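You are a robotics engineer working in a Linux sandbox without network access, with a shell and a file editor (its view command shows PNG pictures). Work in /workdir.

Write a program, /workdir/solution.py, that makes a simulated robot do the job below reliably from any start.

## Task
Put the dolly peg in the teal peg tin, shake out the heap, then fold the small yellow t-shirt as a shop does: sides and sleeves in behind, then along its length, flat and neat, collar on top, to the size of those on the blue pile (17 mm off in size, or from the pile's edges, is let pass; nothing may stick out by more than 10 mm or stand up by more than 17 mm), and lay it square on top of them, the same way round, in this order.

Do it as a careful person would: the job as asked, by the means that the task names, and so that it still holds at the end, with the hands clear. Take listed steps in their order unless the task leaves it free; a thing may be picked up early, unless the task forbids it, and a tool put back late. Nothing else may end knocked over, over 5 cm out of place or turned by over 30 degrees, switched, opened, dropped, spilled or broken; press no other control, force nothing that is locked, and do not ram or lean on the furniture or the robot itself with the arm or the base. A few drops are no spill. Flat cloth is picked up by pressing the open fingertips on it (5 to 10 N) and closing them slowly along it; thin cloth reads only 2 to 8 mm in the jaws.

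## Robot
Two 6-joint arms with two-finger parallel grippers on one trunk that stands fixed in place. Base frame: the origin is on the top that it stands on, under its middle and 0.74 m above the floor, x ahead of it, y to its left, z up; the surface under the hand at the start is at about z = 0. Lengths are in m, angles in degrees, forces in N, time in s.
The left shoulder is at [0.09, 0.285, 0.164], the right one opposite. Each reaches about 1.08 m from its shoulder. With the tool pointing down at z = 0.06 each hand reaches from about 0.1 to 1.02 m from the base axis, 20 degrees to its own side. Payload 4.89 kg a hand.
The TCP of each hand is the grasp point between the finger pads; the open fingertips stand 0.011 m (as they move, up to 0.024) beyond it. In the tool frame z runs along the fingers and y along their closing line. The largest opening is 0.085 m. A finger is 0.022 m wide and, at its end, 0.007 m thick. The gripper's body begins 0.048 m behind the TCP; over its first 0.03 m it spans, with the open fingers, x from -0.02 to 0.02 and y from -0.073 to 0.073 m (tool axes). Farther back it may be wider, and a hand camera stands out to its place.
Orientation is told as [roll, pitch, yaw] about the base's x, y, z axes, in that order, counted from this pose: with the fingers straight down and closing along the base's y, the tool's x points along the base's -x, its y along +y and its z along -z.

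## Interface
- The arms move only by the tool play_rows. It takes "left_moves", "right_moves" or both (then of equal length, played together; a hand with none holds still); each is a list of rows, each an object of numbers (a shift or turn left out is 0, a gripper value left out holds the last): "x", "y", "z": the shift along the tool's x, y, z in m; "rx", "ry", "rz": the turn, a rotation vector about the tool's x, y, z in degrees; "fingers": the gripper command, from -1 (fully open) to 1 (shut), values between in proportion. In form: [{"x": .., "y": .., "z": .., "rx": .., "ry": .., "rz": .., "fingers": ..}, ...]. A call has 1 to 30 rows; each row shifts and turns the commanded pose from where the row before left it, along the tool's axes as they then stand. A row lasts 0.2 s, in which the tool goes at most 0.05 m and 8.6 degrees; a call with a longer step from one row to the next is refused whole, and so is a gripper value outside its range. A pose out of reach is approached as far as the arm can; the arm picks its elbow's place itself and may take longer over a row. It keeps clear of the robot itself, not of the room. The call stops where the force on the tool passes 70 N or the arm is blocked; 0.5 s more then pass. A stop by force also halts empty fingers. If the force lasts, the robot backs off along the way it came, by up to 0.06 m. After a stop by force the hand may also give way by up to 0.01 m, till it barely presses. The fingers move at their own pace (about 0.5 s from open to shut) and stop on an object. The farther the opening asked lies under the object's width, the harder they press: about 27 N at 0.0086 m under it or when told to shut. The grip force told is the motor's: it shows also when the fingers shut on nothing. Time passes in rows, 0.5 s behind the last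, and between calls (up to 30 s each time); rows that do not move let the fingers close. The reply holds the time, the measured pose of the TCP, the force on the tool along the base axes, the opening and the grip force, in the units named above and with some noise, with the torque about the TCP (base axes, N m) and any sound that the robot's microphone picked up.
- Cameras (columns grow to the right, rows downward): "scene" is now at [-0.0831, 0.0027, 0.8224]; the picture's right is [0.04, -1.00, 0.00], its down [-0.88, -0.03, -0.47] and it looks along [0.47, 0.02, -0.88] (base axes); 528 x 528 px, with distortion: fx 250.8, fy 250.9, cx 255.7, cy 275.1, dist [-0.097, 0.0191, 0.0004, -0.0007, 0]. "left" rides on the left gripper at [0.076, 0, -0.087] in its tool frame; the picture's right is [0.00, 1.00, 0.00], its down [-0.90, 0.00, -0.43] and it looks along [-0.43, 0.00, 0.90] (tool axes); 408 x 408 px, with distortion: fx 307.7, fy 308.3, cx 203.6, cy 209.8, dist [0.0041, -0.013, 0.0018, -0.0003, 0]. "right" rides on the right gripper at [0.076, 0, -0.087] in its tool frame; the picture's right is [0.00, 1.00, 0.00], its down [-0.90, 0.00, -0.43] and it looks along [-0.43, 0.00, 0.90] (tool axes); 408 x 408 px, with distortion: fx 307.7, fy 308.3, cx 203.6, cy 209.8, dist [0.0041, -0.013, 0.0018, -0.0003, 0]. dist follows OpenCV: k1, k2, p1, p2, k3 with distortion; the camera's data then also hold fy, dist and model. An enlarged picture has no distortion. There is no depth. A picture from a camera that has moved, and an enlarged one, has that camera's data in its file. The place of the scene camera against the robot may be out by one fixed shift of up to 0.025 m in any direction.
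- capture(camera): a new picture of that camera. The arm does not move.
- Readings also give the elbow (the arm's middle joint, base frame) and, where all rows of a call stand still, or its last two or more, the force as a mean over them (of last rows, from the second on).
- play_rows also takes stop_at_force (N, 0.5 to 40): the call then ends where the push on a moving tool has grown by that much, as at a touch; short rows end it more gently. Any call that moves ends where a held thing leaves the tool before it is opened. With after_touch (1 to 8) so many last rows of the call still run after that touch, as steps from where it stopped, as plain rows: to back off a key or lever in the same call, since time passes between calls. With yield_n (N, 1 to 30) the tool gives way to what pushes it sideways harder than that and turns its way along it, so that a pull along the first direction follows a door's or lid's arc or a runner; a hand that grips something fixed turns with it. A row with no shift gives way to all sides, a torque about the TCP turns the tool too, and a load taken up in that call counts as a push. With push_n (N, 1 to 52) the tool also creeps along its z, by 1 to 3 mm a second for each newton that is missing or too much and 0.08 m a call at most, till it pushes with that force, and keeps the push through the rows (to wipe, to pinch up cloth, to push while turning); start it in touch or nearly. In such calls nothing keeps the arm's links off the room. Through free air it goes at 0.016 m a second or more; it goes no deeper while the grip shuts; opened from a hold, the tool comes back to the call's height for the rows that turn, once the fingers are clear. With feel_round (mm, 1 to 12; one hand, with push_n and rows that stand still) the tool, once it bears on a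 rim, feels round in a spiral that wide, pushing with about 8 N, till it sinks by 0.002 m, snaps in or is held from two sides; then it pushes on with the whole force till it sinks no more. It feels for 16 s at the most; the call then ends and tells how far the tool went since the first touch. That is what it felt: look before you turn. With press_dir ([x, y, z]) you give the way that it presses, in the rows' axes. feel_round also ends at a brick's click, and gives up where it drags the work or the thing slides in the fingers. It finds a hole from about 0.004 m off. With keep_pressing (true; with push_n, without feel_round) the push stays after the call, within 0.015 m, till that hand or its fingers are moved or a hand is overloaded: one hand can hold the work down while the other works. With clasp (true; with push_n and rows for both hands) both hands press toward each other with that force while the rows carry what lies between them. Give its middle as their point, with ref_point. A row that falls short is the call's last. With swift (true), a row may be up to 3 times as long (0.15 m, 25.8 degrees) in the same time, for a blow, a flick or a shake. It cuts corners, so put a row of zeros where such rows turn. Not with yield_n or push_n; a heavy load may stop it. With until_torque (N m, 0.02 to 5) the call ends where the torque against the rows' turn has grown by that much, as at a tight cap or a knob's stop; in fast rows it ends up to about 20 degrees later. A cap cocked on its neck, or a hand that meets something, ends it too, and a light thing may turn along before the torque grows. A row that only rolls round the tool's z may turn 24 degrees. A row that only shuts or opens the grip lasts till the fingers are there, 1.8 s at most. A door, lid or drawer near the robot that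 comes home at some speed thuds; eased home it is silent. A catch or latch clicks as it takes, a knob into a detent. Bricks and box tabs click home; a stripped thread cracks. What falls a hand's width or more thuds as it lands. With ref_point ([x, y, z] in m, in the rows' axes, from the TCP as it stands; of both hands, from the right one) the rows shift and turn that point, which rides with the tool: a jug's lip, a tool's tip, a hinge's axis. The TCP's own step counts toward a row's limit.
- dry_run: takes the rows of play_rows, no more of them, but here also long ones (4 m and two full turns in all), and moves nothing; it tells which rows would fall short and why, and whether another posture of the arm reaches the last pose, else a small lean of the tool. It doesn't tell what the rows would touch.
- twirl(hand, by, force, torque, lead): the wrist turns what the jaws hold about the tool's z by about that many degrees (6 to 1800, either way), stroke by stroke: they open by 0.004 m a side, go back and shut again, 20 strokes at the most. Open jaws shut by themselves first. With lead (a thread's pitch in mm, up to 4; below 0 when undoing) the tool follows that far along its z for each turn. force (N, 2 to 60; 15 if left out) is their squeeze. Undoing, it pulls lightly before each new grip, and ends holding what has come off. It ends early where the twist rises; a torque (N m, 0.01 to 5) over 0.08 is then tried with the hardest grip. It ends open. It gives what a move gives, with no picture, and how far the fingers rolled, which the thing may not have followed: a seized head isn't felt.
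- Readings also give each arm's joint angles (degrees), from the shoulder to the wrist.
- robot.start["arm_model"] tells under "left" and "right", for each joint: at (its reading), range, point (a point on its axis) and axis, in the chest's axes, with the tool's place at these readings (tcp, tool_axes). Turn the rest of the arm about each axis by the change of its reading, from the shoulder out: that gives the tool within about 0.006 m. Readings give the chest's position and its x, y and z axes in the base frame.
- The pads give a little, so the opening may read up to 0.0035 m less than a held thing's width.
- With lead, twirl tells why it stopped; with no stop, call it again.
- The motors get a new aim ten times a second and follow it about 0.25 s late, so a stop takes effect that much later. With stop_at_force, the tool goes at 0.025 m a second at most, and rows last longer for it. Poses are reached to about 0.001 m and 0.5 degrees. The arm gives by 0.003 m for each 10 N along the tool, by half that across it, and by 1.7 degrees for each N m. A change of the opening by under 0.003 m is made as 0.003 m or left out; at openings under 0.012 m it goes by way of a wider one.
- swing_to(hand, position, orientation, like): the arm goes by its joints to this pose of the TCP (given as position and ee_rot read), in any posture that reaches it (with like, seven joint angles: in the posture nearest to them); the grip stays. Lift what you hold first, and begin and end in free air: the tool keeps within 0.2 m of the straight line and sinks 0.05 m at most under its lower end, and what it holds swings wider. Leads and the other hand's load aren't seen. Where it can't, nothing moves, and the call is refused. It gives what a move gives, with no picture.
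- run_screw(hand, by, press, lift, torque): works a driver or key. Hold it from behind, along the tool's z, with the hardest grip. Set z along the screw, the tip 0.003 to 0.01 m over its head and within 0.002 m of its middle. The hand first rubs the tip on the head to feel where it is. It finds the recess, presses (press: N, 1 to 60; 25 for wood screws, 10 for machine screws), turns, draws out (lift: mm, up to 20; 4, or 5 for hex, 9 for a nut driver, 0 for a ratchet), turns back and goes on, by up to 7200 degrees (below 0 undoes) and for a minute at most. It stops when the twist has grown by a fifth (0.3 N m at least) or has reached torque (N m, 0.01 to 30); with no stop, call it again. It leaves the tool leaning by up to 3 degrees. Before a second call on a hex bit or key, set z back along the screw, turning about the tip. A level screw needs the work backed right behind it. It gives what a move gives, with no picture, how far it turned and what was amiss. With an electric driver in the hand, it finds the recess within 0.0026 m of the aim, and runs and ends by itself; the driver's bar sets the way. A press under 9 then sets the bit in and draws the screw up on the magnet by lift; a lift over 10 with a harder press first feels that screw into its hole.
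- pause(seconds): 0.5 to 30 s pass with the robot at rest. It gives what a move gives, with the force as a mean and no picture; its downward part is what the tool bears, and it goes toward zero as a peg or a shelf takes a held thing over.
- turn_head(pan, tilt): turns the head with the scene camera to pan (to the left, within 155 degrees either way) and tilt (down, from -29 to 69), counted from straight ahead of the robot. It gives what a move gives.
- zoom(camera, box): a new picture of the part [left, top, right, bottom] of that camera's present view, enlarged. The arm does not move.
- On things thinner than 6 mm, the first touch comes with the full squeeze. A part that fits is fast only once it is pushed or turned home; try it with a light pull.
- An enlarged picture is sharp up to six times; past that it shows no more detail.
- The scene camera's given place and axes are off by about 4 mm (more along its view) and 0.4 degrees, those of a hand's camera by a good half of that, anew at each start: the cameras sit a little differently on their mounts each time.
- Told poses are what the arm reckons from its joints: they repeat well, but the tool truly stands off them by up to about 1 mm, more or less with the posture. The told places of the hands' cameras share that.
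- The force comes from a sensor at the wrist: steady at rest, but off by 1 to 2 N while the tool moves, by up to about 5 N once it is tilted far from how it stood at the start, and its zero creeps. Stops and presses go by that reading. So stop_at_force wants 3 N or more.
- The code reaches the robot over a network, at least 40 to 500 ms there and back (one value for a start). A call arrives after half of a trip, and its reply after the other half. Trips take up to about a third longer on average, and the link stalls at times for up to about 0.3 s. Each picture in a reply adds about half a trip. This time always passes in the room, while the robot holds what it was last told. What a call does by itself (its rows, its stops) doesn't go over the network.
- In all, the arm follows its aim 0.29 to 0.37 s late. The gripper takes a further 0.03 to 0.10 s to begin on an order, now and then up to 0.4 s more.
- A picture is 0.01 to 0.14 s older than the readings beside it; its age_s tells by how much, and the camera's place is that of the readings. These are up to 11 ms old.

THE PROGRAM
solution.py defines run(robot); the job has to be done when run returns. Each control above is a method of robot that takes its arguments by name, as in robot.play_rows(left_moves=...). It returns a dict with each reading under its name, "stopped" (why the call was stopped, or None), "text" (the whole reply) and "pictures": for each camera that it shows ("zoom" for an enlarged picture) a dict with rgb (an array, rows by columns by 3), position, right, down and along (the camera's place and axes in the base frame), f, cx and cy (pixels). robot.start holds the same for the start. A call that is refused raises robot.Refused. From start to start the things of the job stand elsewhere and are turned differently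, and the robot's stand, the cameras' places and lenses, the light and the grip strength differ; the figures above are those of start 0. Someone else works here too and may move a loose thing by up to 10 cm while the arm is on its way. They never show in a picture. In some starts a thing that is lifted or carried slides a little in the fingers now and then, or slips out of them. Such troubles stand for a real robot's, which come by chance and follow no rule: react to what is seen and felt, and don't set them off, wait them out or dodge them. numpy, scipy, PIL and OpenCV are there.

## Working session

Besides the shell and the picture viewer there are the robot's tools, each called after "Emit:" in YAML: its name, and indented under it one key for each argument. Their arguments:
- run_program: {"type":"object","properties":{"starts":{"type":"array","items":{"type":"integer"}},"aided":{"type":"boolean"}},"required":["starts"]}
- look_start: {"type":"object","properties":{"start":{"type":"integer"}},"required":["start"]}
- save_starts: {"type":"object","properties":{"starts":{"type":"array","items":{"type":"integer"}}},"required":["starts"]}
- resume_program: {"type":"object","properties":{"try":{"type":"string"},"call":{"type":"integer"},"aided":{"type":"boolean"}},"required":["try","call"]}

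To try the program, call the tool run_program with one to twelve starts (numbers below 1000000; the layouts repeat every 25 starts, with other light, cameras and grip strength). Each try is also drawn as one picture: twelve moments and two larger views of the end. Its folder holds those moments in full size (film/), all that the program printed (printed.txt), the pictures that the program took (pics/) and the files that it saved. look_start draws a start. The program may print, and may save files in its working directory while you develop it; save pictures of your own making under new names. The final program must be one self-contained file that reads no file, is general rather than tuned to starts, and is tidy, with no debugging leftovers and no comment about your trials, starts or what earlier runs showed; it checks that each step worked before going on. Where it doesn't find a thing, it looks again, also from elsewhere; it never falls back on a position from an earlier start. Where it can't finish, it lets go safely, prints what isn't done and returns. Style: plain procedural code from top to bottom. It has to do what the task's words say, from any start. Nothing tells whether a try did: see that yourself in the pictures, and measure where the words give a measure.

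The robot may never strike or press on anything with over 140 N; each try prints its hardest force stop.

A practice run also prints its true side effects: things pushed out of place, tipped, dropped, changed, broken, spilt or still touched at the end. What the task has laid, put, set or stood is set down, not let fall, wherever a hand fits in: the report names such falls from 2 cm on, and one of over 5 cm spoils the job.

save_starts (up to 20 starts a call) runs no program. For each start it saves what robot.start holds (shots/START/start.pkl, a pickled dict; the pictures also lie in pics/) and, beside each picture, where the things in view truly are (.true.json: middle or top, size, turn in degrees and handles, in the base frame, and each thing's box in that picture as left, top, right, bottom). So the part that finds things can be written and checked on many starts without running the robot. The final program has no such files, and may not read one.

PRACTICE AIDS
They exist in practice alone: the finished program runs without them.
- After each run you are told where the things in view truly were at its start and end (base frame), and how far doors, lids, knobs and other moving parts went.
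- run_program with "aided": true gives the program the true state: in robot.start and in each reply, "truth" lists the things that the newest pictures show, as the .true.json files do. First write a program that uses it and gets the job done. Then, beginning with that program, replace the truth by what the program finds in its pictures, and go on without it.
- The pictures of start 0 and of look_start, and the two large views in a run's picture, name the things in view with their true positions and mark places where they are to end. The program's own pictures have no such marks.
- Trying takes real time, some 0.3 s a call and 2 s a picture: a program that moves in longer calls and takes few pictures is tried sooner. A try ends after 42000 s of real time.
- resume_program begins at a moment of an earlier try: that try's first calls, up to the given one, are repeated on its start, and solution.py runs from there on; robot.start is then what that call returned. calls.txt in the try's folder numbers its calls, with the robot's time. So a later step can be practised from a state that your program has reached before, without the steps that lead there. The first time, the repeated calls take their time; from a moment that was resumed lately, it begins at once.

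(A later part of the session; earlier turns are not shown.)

View /workdir/tmp/b.png

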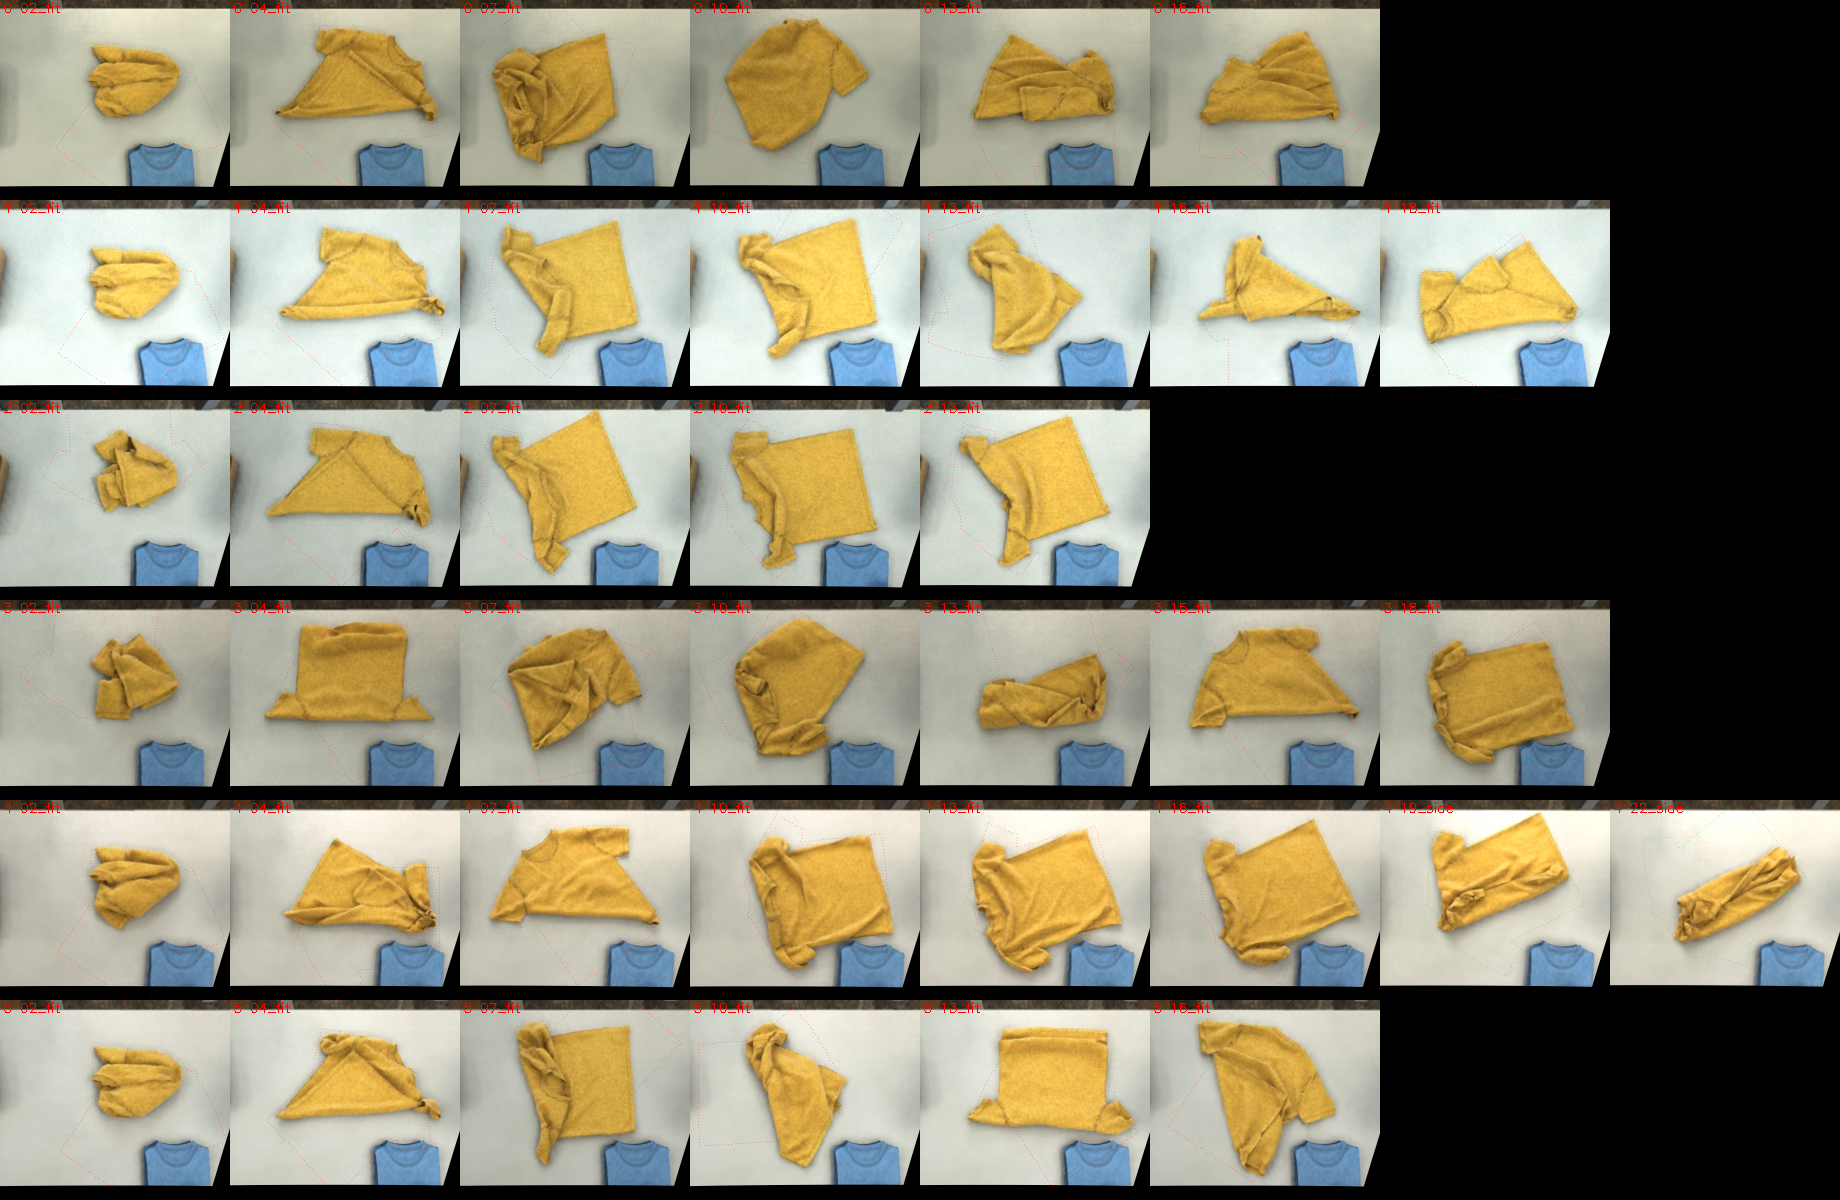

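View /workdir/tmp/a.png

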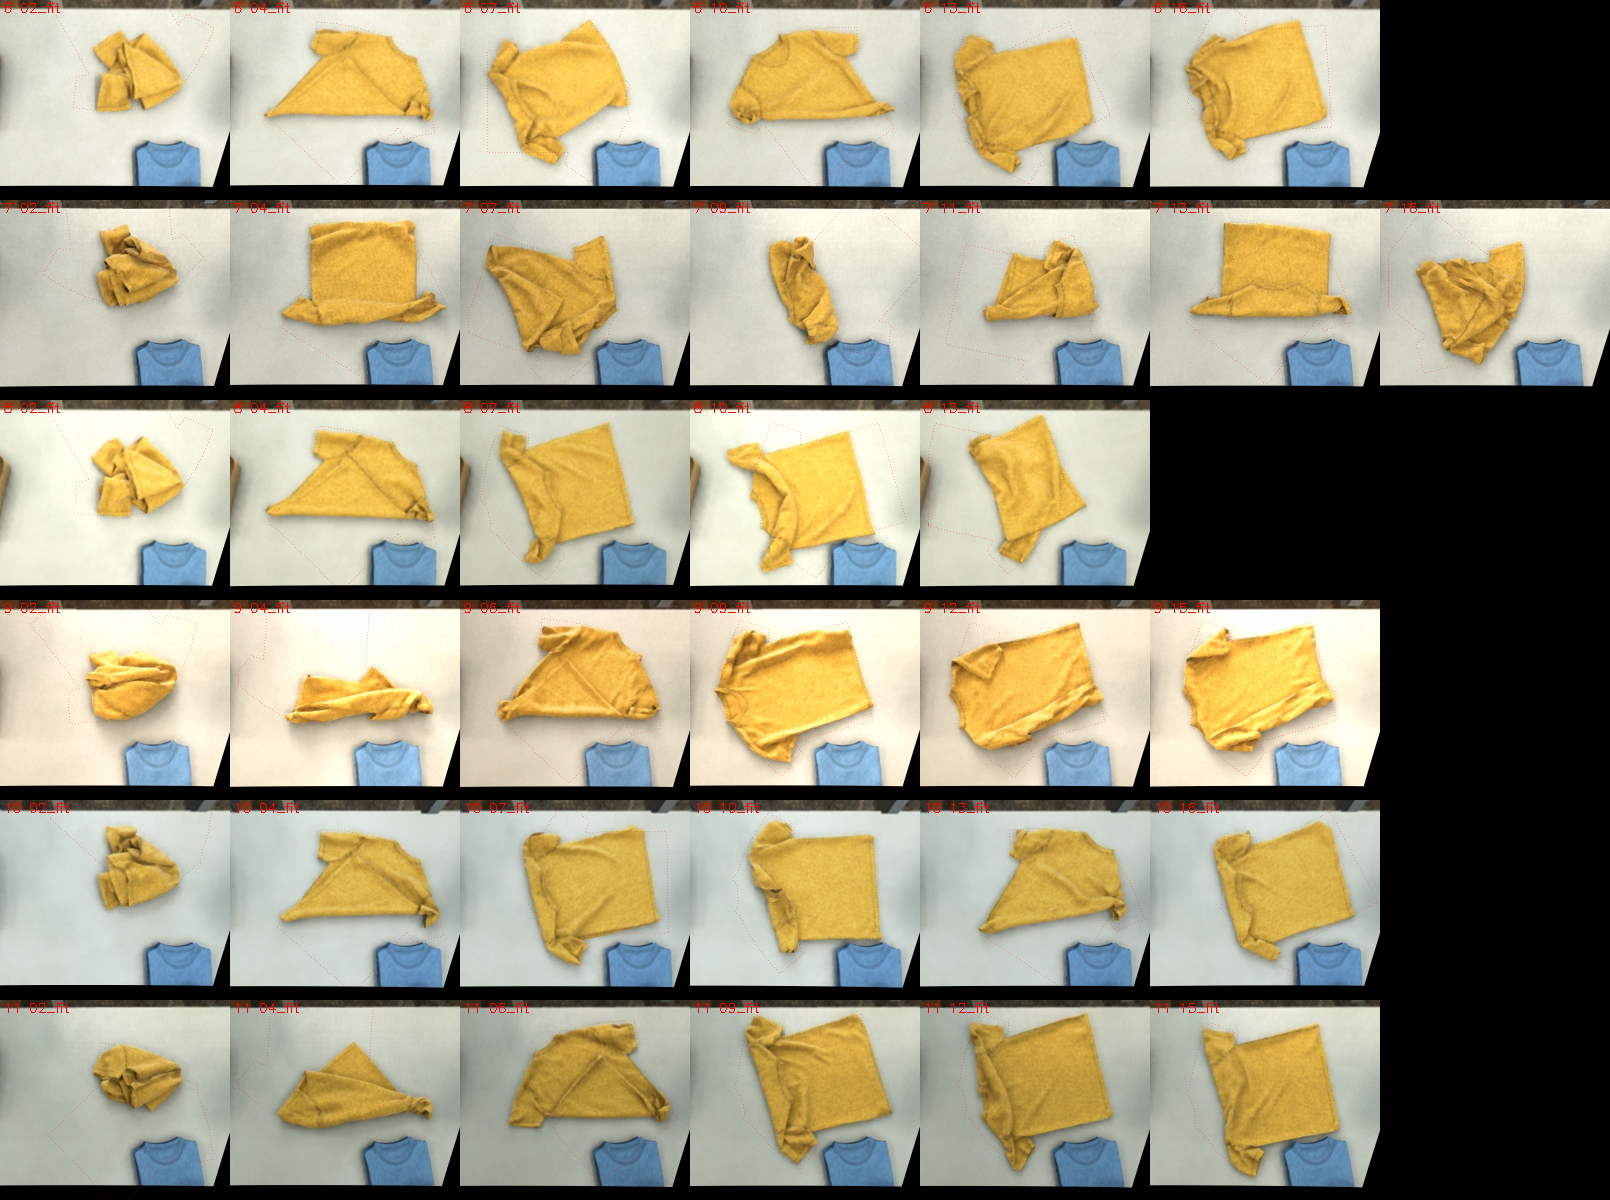

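```bash
cd /workdir; cat p1_motion.py p2_sight.py
```

```text
import numpy as np
import cv2
from scipy import ndimage, spatial
from scipy.spatial.transform import Rotation

HANDS = ('left', 'right')
SIDE = {'left': 1, 'right': -1}
OTHER = {'left': 'right', 'right': 'left'}
OPEN = 0.085
TIP = 0.023         # from the TCP to the ends of the nearly shut fingers
WRIST = 0.265       # from the fingertips to the wrist
NOW = {'reply': None, 'aim': {}}


class Trouble(Exception):
    """A step did not go as planned."""


# ---------------------------------------------------------------- plane geometry

def unit(v):
    return np.asarray(v, float) / max(np.linalg.norm(v), 1e-9)


def heading(degrees):
    return np.array([np.cos(np.radians(degrees)), np.sin(np.radians(degrees))])


def bearing(v):
    return float(np.degrees(np.arctan2(v[1], v[0])))


def wrapped(degrees):
    return (degrees + 180) % 360 - 180


def frame_of(pose):
    """A pose is (x, y, direction of the collar). Rows: across the shirt (u) and down its length (v)."""
    return np.array([heading(pose[2] - 90), -heading(pose[2])])


def on_table(pose, uv):
    return np.asarray(pose[:2]) + np.asarray(uv, float) @ frame_of(pose)


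def on_shirt(pose, xy):
    return (np.asarray(xy, float) - pose[:2]) @ frame_of(pose).T


# ---------------------------------------------------------------- moving the hands

def stance(xy, z, yaw, width, lean=(0.0, 0.0)):
    """Place of the fingertips, yaw, lean (degrees, toward where the fingers point) and opening."""
    return np.array([xy[0], xy[1], z, yaw, lean[0], lean[1], width], float)


def varied(s, xy=None, z=None, yaw=None, width=None, lean=None):
    return stance(s[:2] if xy is None else xy, s[2] if z is None else z, s[3] if yaw is None else yaw,
                  s[6] if width is None else width, s[4:6] if lean is None else lean)


def tool_axes(s):
    turn = Rotation.from_rotvec([s[5], -s[4], 0], degrees=True) * Rotation.from_euler('z', s[3], degrees=True)
    return turn.as_matrix() * [-1, 1, -1]


def heard(reply):
    if 'left_position' in reply:
        NOW['reply'] = reply
    return reply


def opening(hand):
    return NOW['reply'][hand + '_grip_width']


def standing(hand):
    """The hand's stance now; the orientation last asked for is kept where the reading agrees with it."""
    axes = Rotation.from_euler('xyz', NOW['reply'][hand + '_ee_rot'], degrees=True).as_matrix() * [-1, 1, -1]
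    lean = np.degrees(np.arccos(np.clip(-axes[2, 2], -1, 1))) * unit(axes[:2, 2])
    yaw = bearing(-(Rotation.from_rotvec([-lean[1], lean[0], 0], degrees=True).as_matrix() @ axes)[:2, 0])
    tip = np.array(NOW['reply'][hand + '_position']) + TIP * axes[:, 2]
    s, aim = stance(tip, tip[2], yaw, opening(hand), lean), NOW['aim'].get(hand)
    if aim is not None:
        s[6] = aim[6]
        if not NOW['reply'].get('stopped') and abs(wrapped(aim[3] - yaw)) + np.linalg.norm(aim[4:6] - lean) < 2:
            s[3:6] = aim[3:6]
    return s


def arm_heading(hand, s):
    wrist = s[:2] - WRIST * tool_axes(s)[:2, 2] - [0.06, 0.42 * SIDE[hand]]
    return bearing(wrist) + SIDE[hand] * np.degrees(np.arcsin(min(0.127 / np.linalg.norm(wrist), 1)))


def wrist_roll(hand, s):
    return wrapped(s[3] - arm_heading(hand, s))


def easy_yaw(hand, xy, yaw):
    """That yaw or its opposite, whichever rolls the wrist less."""
    return yaw if abs(wrist_roll(hand, stance(xy, 0, yaw, 0))) <= 90 else yaw + 180


def fingers(width):
    return float(np.clip(1 - 2 * width / OPEN, -1, 1))


def row_between(a, b):
    before, after = tool_axes(a), tool_axes(b)
    shift = before.T @ (b[:3] - a[:3] - TIP * (after[:, 2] - before[:, 2]))
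    return np.r_[shift, Rotation.from_matrix(before.T @ after).as_rotvec(degrees=True)]


def rows_along(ways, step, turn):
    """Rows that take the hands through their stances in time with each other."""
    rows = {hand: [] for hand in ways}
    last = {hand: standing(hand) for hand in ways}
    for index in range(max(len(way) for way in ways.values())):
        legs, count = {}, 1
        for hand, way in ways.items():
            a, b = last[hand].copy(), way[min(index, len(way) - 1)].copy()
            a[3], b[3] = (arm_heading(hand, s) + wrist_roll(hand, s) for s in (a, b))
            parts = np.array([row_between(a + (b - a) * k / 4, a + (b - a) * (k + 1) / 4) for k in range(4)])
            size = max(np.linalg.norm(parts[:, :3], axis=1).max() / step, np.linalg.norm(parts[:, 3:], axis=1).max() / turn)
            count = max(count, int(np.ceil(4 * size)))
            legs[hand], last[hand] = (a, b), b
        for hand, (a, b) in legs.items():
            for k in range(count):
                row = row_between(a + (b - a) * k / count, a + (b - a) * (k + 1) / count)
                rows[hand].append(dict(zip(('x', 'y', 'z', 'rx', 'ry', 'rz'), np.round(row, 6).tolist())))
            if abs(b[6] - a[6]) > 0.0005:
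                rows[hand][-count]['fingers'] = fingers(b[6])
    return rows


def play(robot, rows, **options):
    reply = heard(robot.play_rows(**{hand + '_moves': r for hand, r in rows.items()}, **options))
    trace(reply, rows)
    return reply


def move(robot, ways, step=0.048, turn=8.2, **options):
    """Takes the hands along their ways and makes sure that they arrived."""
    rows = rows_along(ways, step, turn)
    total = len(next(iter(rows.values())))
    for first in range(0, total, 30):
        reply = play(robot, {hand: r[first:first + 30] for hand, r in rows.items()}, **options)
        if reply['stopped'] or 'out of reach' in reply['text']:
            for hand in ways:
                NOW['aim'].pop(hand, None)
            if 'stop_at_force' in options and 'as was asked' in (reply['stopped'] or ''):
                return
            raise Trouble(reply['stopped'] or 'a pose was out of reach')
    for hand, way in ways.items():
        NOW['aim'][hand] = way[-1].copy()
        if np.linalg.norm(standing(hand)[:3] - way[-1][:3]) > 0.02:
            raise Trouble('the %s hand did not get where it was sent' % hand)


def in_reach(robot, ways):
    rows = rows_along(ways, 0.3, 60)
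    text = robot.dry_run(**{hand + '_moves': r for hand, r in rows.items()})['text']
    say('   dry:', text[:300].replace('\n', ' '))
    return 'every row is in reach' in text


def over(hand, goal, clear=0.08):
    """A way through free air: up, across and down to the goal."""
    start = standing(hand)
    return [varied(start, z=max(start[2], clear)), varied(goal, z=max(goal[2], clear)), goal]


def parked(hand):
    return stance((0.42, 0.48 * SIDE[hand]), 0.25, 0, OPEN)


def travel(robot, goals, clear=0.08):
    """Brings hands to their goals; one that has no goal gets out of the way."""
    move(robot, {hand: over(hand, goals.get(hand, parked(hand)), clear) for hand in HANDS})


# ---------------------------------------------------------------- seeing

CELL = 0.0015
MAP_ORIGIN = np.array([-0.12, -0.75])
MAP_SHAPE = (680, 950)


def project(pic, points):
    d = np.asarray(points, np.float32) - np.asarray(pic['position'], np.float32)
    depth = np.maximum(d @ np.asarray(pic['along'], np.float32), 1e-3)
    x, y = d @ np.asarray(pic['right'], np.float32) / depth, d @ np.asarray(pic['down'], np.float32) / depth
    if pic.get('dist') is not None:
        k1, k2, p1, p2, k3 = map(float, pic['dist'])
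        r2 = np.minimum(x * x + y * y, 2.5)
        s = 1 + r2 * (k1 + r2 * (k2 + r2 * k3))
        x, y = x * s + 2 * p1 * x * y + p2 * (r2 + 2 * x * x), y * s + p1 * (r2 + 2 * y * y) + 2 * p2 * x * y
    return np.stack([pic['cx'] + pic['f'] * x, pic['cy'] + pic.get('fy', pic['f']) * y], -1).astype(np.float32)


def to_cell(xy):
    return (np.asarray(xy, float) - MAP_ORIGIN) / CELL


def to_xy(cell):
    return MAP_ORIGIN + CELL * np.asarray(cell, float)


def value_at(image, xy):
    cells = np.clip(np.round(to_cell(xy)).astype(int), 0, np.array(MAP_SHAPE) - 1)
    return image[cells[..., 0], cells[..., 1]]


def top_view(pic, z=0.003):
    """The picture redrawn as a map of the plane at that height."""
    xy = to_xy(np.stack(np.mgrid[0:MAP_SHAPE[0]:5, 0:MAP_SHAPE[1]:5] + 2.0, -1))
    uv = project(pic, np.concatenate([xy, np.full_like(xy[..., :1], z)], -1))
    uv = cv2.resize(uv, MAP_SHAPE[::-1], interpolation=cv2.INTER_LINEAR)
    return cv2.remap(np.ascontiguousarray(pic['rgb']), uv[..., 0], uv[..., 1], cv2.INTER_LINEAR)


def table_white(view):
    px = view[::4, ::4].reshape(-1, 3).astype(np.float32)
    px = px[px.min(1) > 0.72 * px.max(1)]
    px = px[px.sum(1) > 0.6 * np.percentile(px.sum(1), 95)]
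    return np.median(px, 0)


def ratios(view, white=None):
    """Blue to green, green to red and brightness, all 1 on the bare table."""
    white = table_white(view) if white is None else white
    c = (cv2.GaussianBlur(view.astype(np.float32), (0, 0), 0.7) + 3) / (white + 3)
    return c[..., 2] / c[..., 1], c[..., 1] / c[..., 0], c[..., 1]


def largest(mask):
    labels, count = ndimage.label(mask)
    return labels == 1 + np.argmax(np.bincount(labels.ravel())[1:]) if count else mask


def grown(mask, cells):
    return cv2.dilate(mask.astype(np.uint8), cv2.getStructuringElement(cv2.MORPH_ELLIPSE, (2 * cells + 1,) * 2)) > 0


def area(mask):
    return mask.sum() * CELL ** 2


def shirt_mask(view):
    bg, gr, light = ratios(view)
    core = (bg < 0.58) & (gr > 0.66) & (gr < 1.05) & (light > 0.3)
    core[int(to_cell((0.8, 0))[0]):] = False
    core = largest(ndimage.binary_opening(core, iterations=2))
    return ndimage.binary_fill_holes(ndimage.binary_propagation(core, mask=core | (bg < 0.68) & grown(core, 3)))


def outline(mask):
    contours, _ = cv2.findContours(mask.astype(np.uint8), cv2.RETR_EXTERNAL, cv2.CHAIN_APPROX_NONE)
    return to_xy(max(contours, key=cv2.contourArea)[:, 0, ::-1])


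def rim(points, step=0.003):
    """Evenly spaced points of a closed line, with their outward normals."""
    closed = np.vstack([points, points[:1]])
    run = np.r_[0, np.cumsum(np.linalg.norm(np.diff(closed, axis=0), axis=1))]
    p = np.stack([np.interp(np.arange(0, run[-1], step), run, closed[:, k]) for k in (0, 1)], 1)
    if np.sum(p[:, 0] * np.roll(p[:, 1], -1) - p[:, 1] * np.roll(p[:, 0], -1)) < 0:
        p = p[::-1]
    t = np.roll(p, -2, 0) - np.roll(p, 2, 0)
    t /= np.maximum(np.linalg.norm(t, axis=1, keepdims=True), 1e-9)
    return p, np.stack([t[:, 1], -t[:, 0]], 1)


def mirrored(half):
    half = np.array(half, float)
    return np.vstack([half, half[::-1] * [-1, 1]])


def settle_pose(shape, edge, pose):
    """Draws the shape's outline onto the seen one; gives the pose and how well each of its points lies."""
    (q, m), (p, n) = shape, edge
    tree = spatial.cKDTree(np.c_[p, 0.02 * n])
    pose = np.array(pose, float)
    for reach in (0.015, 0.01, 0.007, 0.005, 0.005):
        x, normal = on_table(pose, q), m @ frame_of(pose)
        gap, j = tree.query(np.c_[x, 0.02 * normal])
        weight = np.exp(-0.25 * (gap / (reach + 0.003)) ** 2) * (gap < 3 * reach + 0.005)
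        arm = x - x.mean(0)
        a = np.c_[normal, arm[:, 0] * normal[:, 1] - arm[:, 1] * normal[:, 0]] * weight[:, None]
        b = np.sum((p[j] - x) * normal, 1) * weight
        dx, dy, turn = np.linalg.solve(a.T @ a + np.diag([0.1, 0.1, 0.002]), a.T @ b)
        arm = pose[:2] - x.mean(0)
        pose += [dx - turn * arm[1], dy + turn * arm[0], np.degrees(turn)]
    gap, _ = tree.query(np.c_[on_table(pose, q), 0.02 * m @ frame_of(pose)])
    return pose, np.exp(-0.5 * (gap / 0.009) ** 2)


def find_pose(shape, edge, worth):
    """Best lie of the shape on the seen outline, which may show only a part of it."""
    (q, m), (p, n) = shape, edge
    found = []
    for angle in range(0, 360, 6):
        frame = frame_of((0, 0, angle))
        i, j = np.nonzero((m[::2] @ frame) @ n[::2].T > 0.93)
        cells = np.round((p[::2][j] - (q[::2] @ frame)[i] - p.mean(0)) / 0.008).astype(int) + 100
        votes = np.bincount(np.clip(cells, 0, 199) @ [200, 1], worth[::2][i], 40000).reshape(200, 200)
        votes = cv2.GaussianBlur(votes.astype(np.float32), (0, 0), 1.0)
        best = np.unravel_index(np.argmax(votes), votes.shape)
        found.append((votes[best], np.r_[p.mean(0) + (np.array(best) - 100) * 0.008, angle]))
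    fits = [settle_pose(shape, edge, pose) for _, pose in sorted(found, key=lambda f: -f[0])[:12]]
    return max(fits, key=lambda fit: fit[1] @ worth)


def inward_from(mask, tip, reach=0.035):
    points = to_xy(np.argwhere(mask))
    return unit(points[np.linalg.norm(points - tip, axis=1) < reach].mean(0) - tip)


def viewpoint(xy, height, slant=0.0):
    """Stance whose camera, at that height, sees the place clear of the fingers, slanting away from the robot."""
    s = stance((0, 0), 0, 0, OPEN, (slant - 15.0, 0))
    s[:3] = [xy[0] - height * np.tan(np.radians(slant)), xy[1], height] - tool_axes(s) @ [0.076, 0, -0.087 - TIP]
    return s


def picture(robot, camera):
    pic = heard(robot.capture(camera=camera))['pictures'][camera]
    tr()
    return pic


def close_up(robot, camera, pic, point, size):
    """Enlarged picture of a square of that size round the point."""
    middle = project(pic, point)
    half = min(0.5 * size * pic['f'] / np.linalg.norm(np.asarray(point) - pic['position']), len(pic['rgb']) / 2)
    middle = np.clip(middle, half, len(pic['rgb']) - half)
    box = [int(v) for v in np.r_[middle - half, middle + half]]
    return heard(robot.zoom(camera=camera, box=box))['pictures']['zoom']
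```

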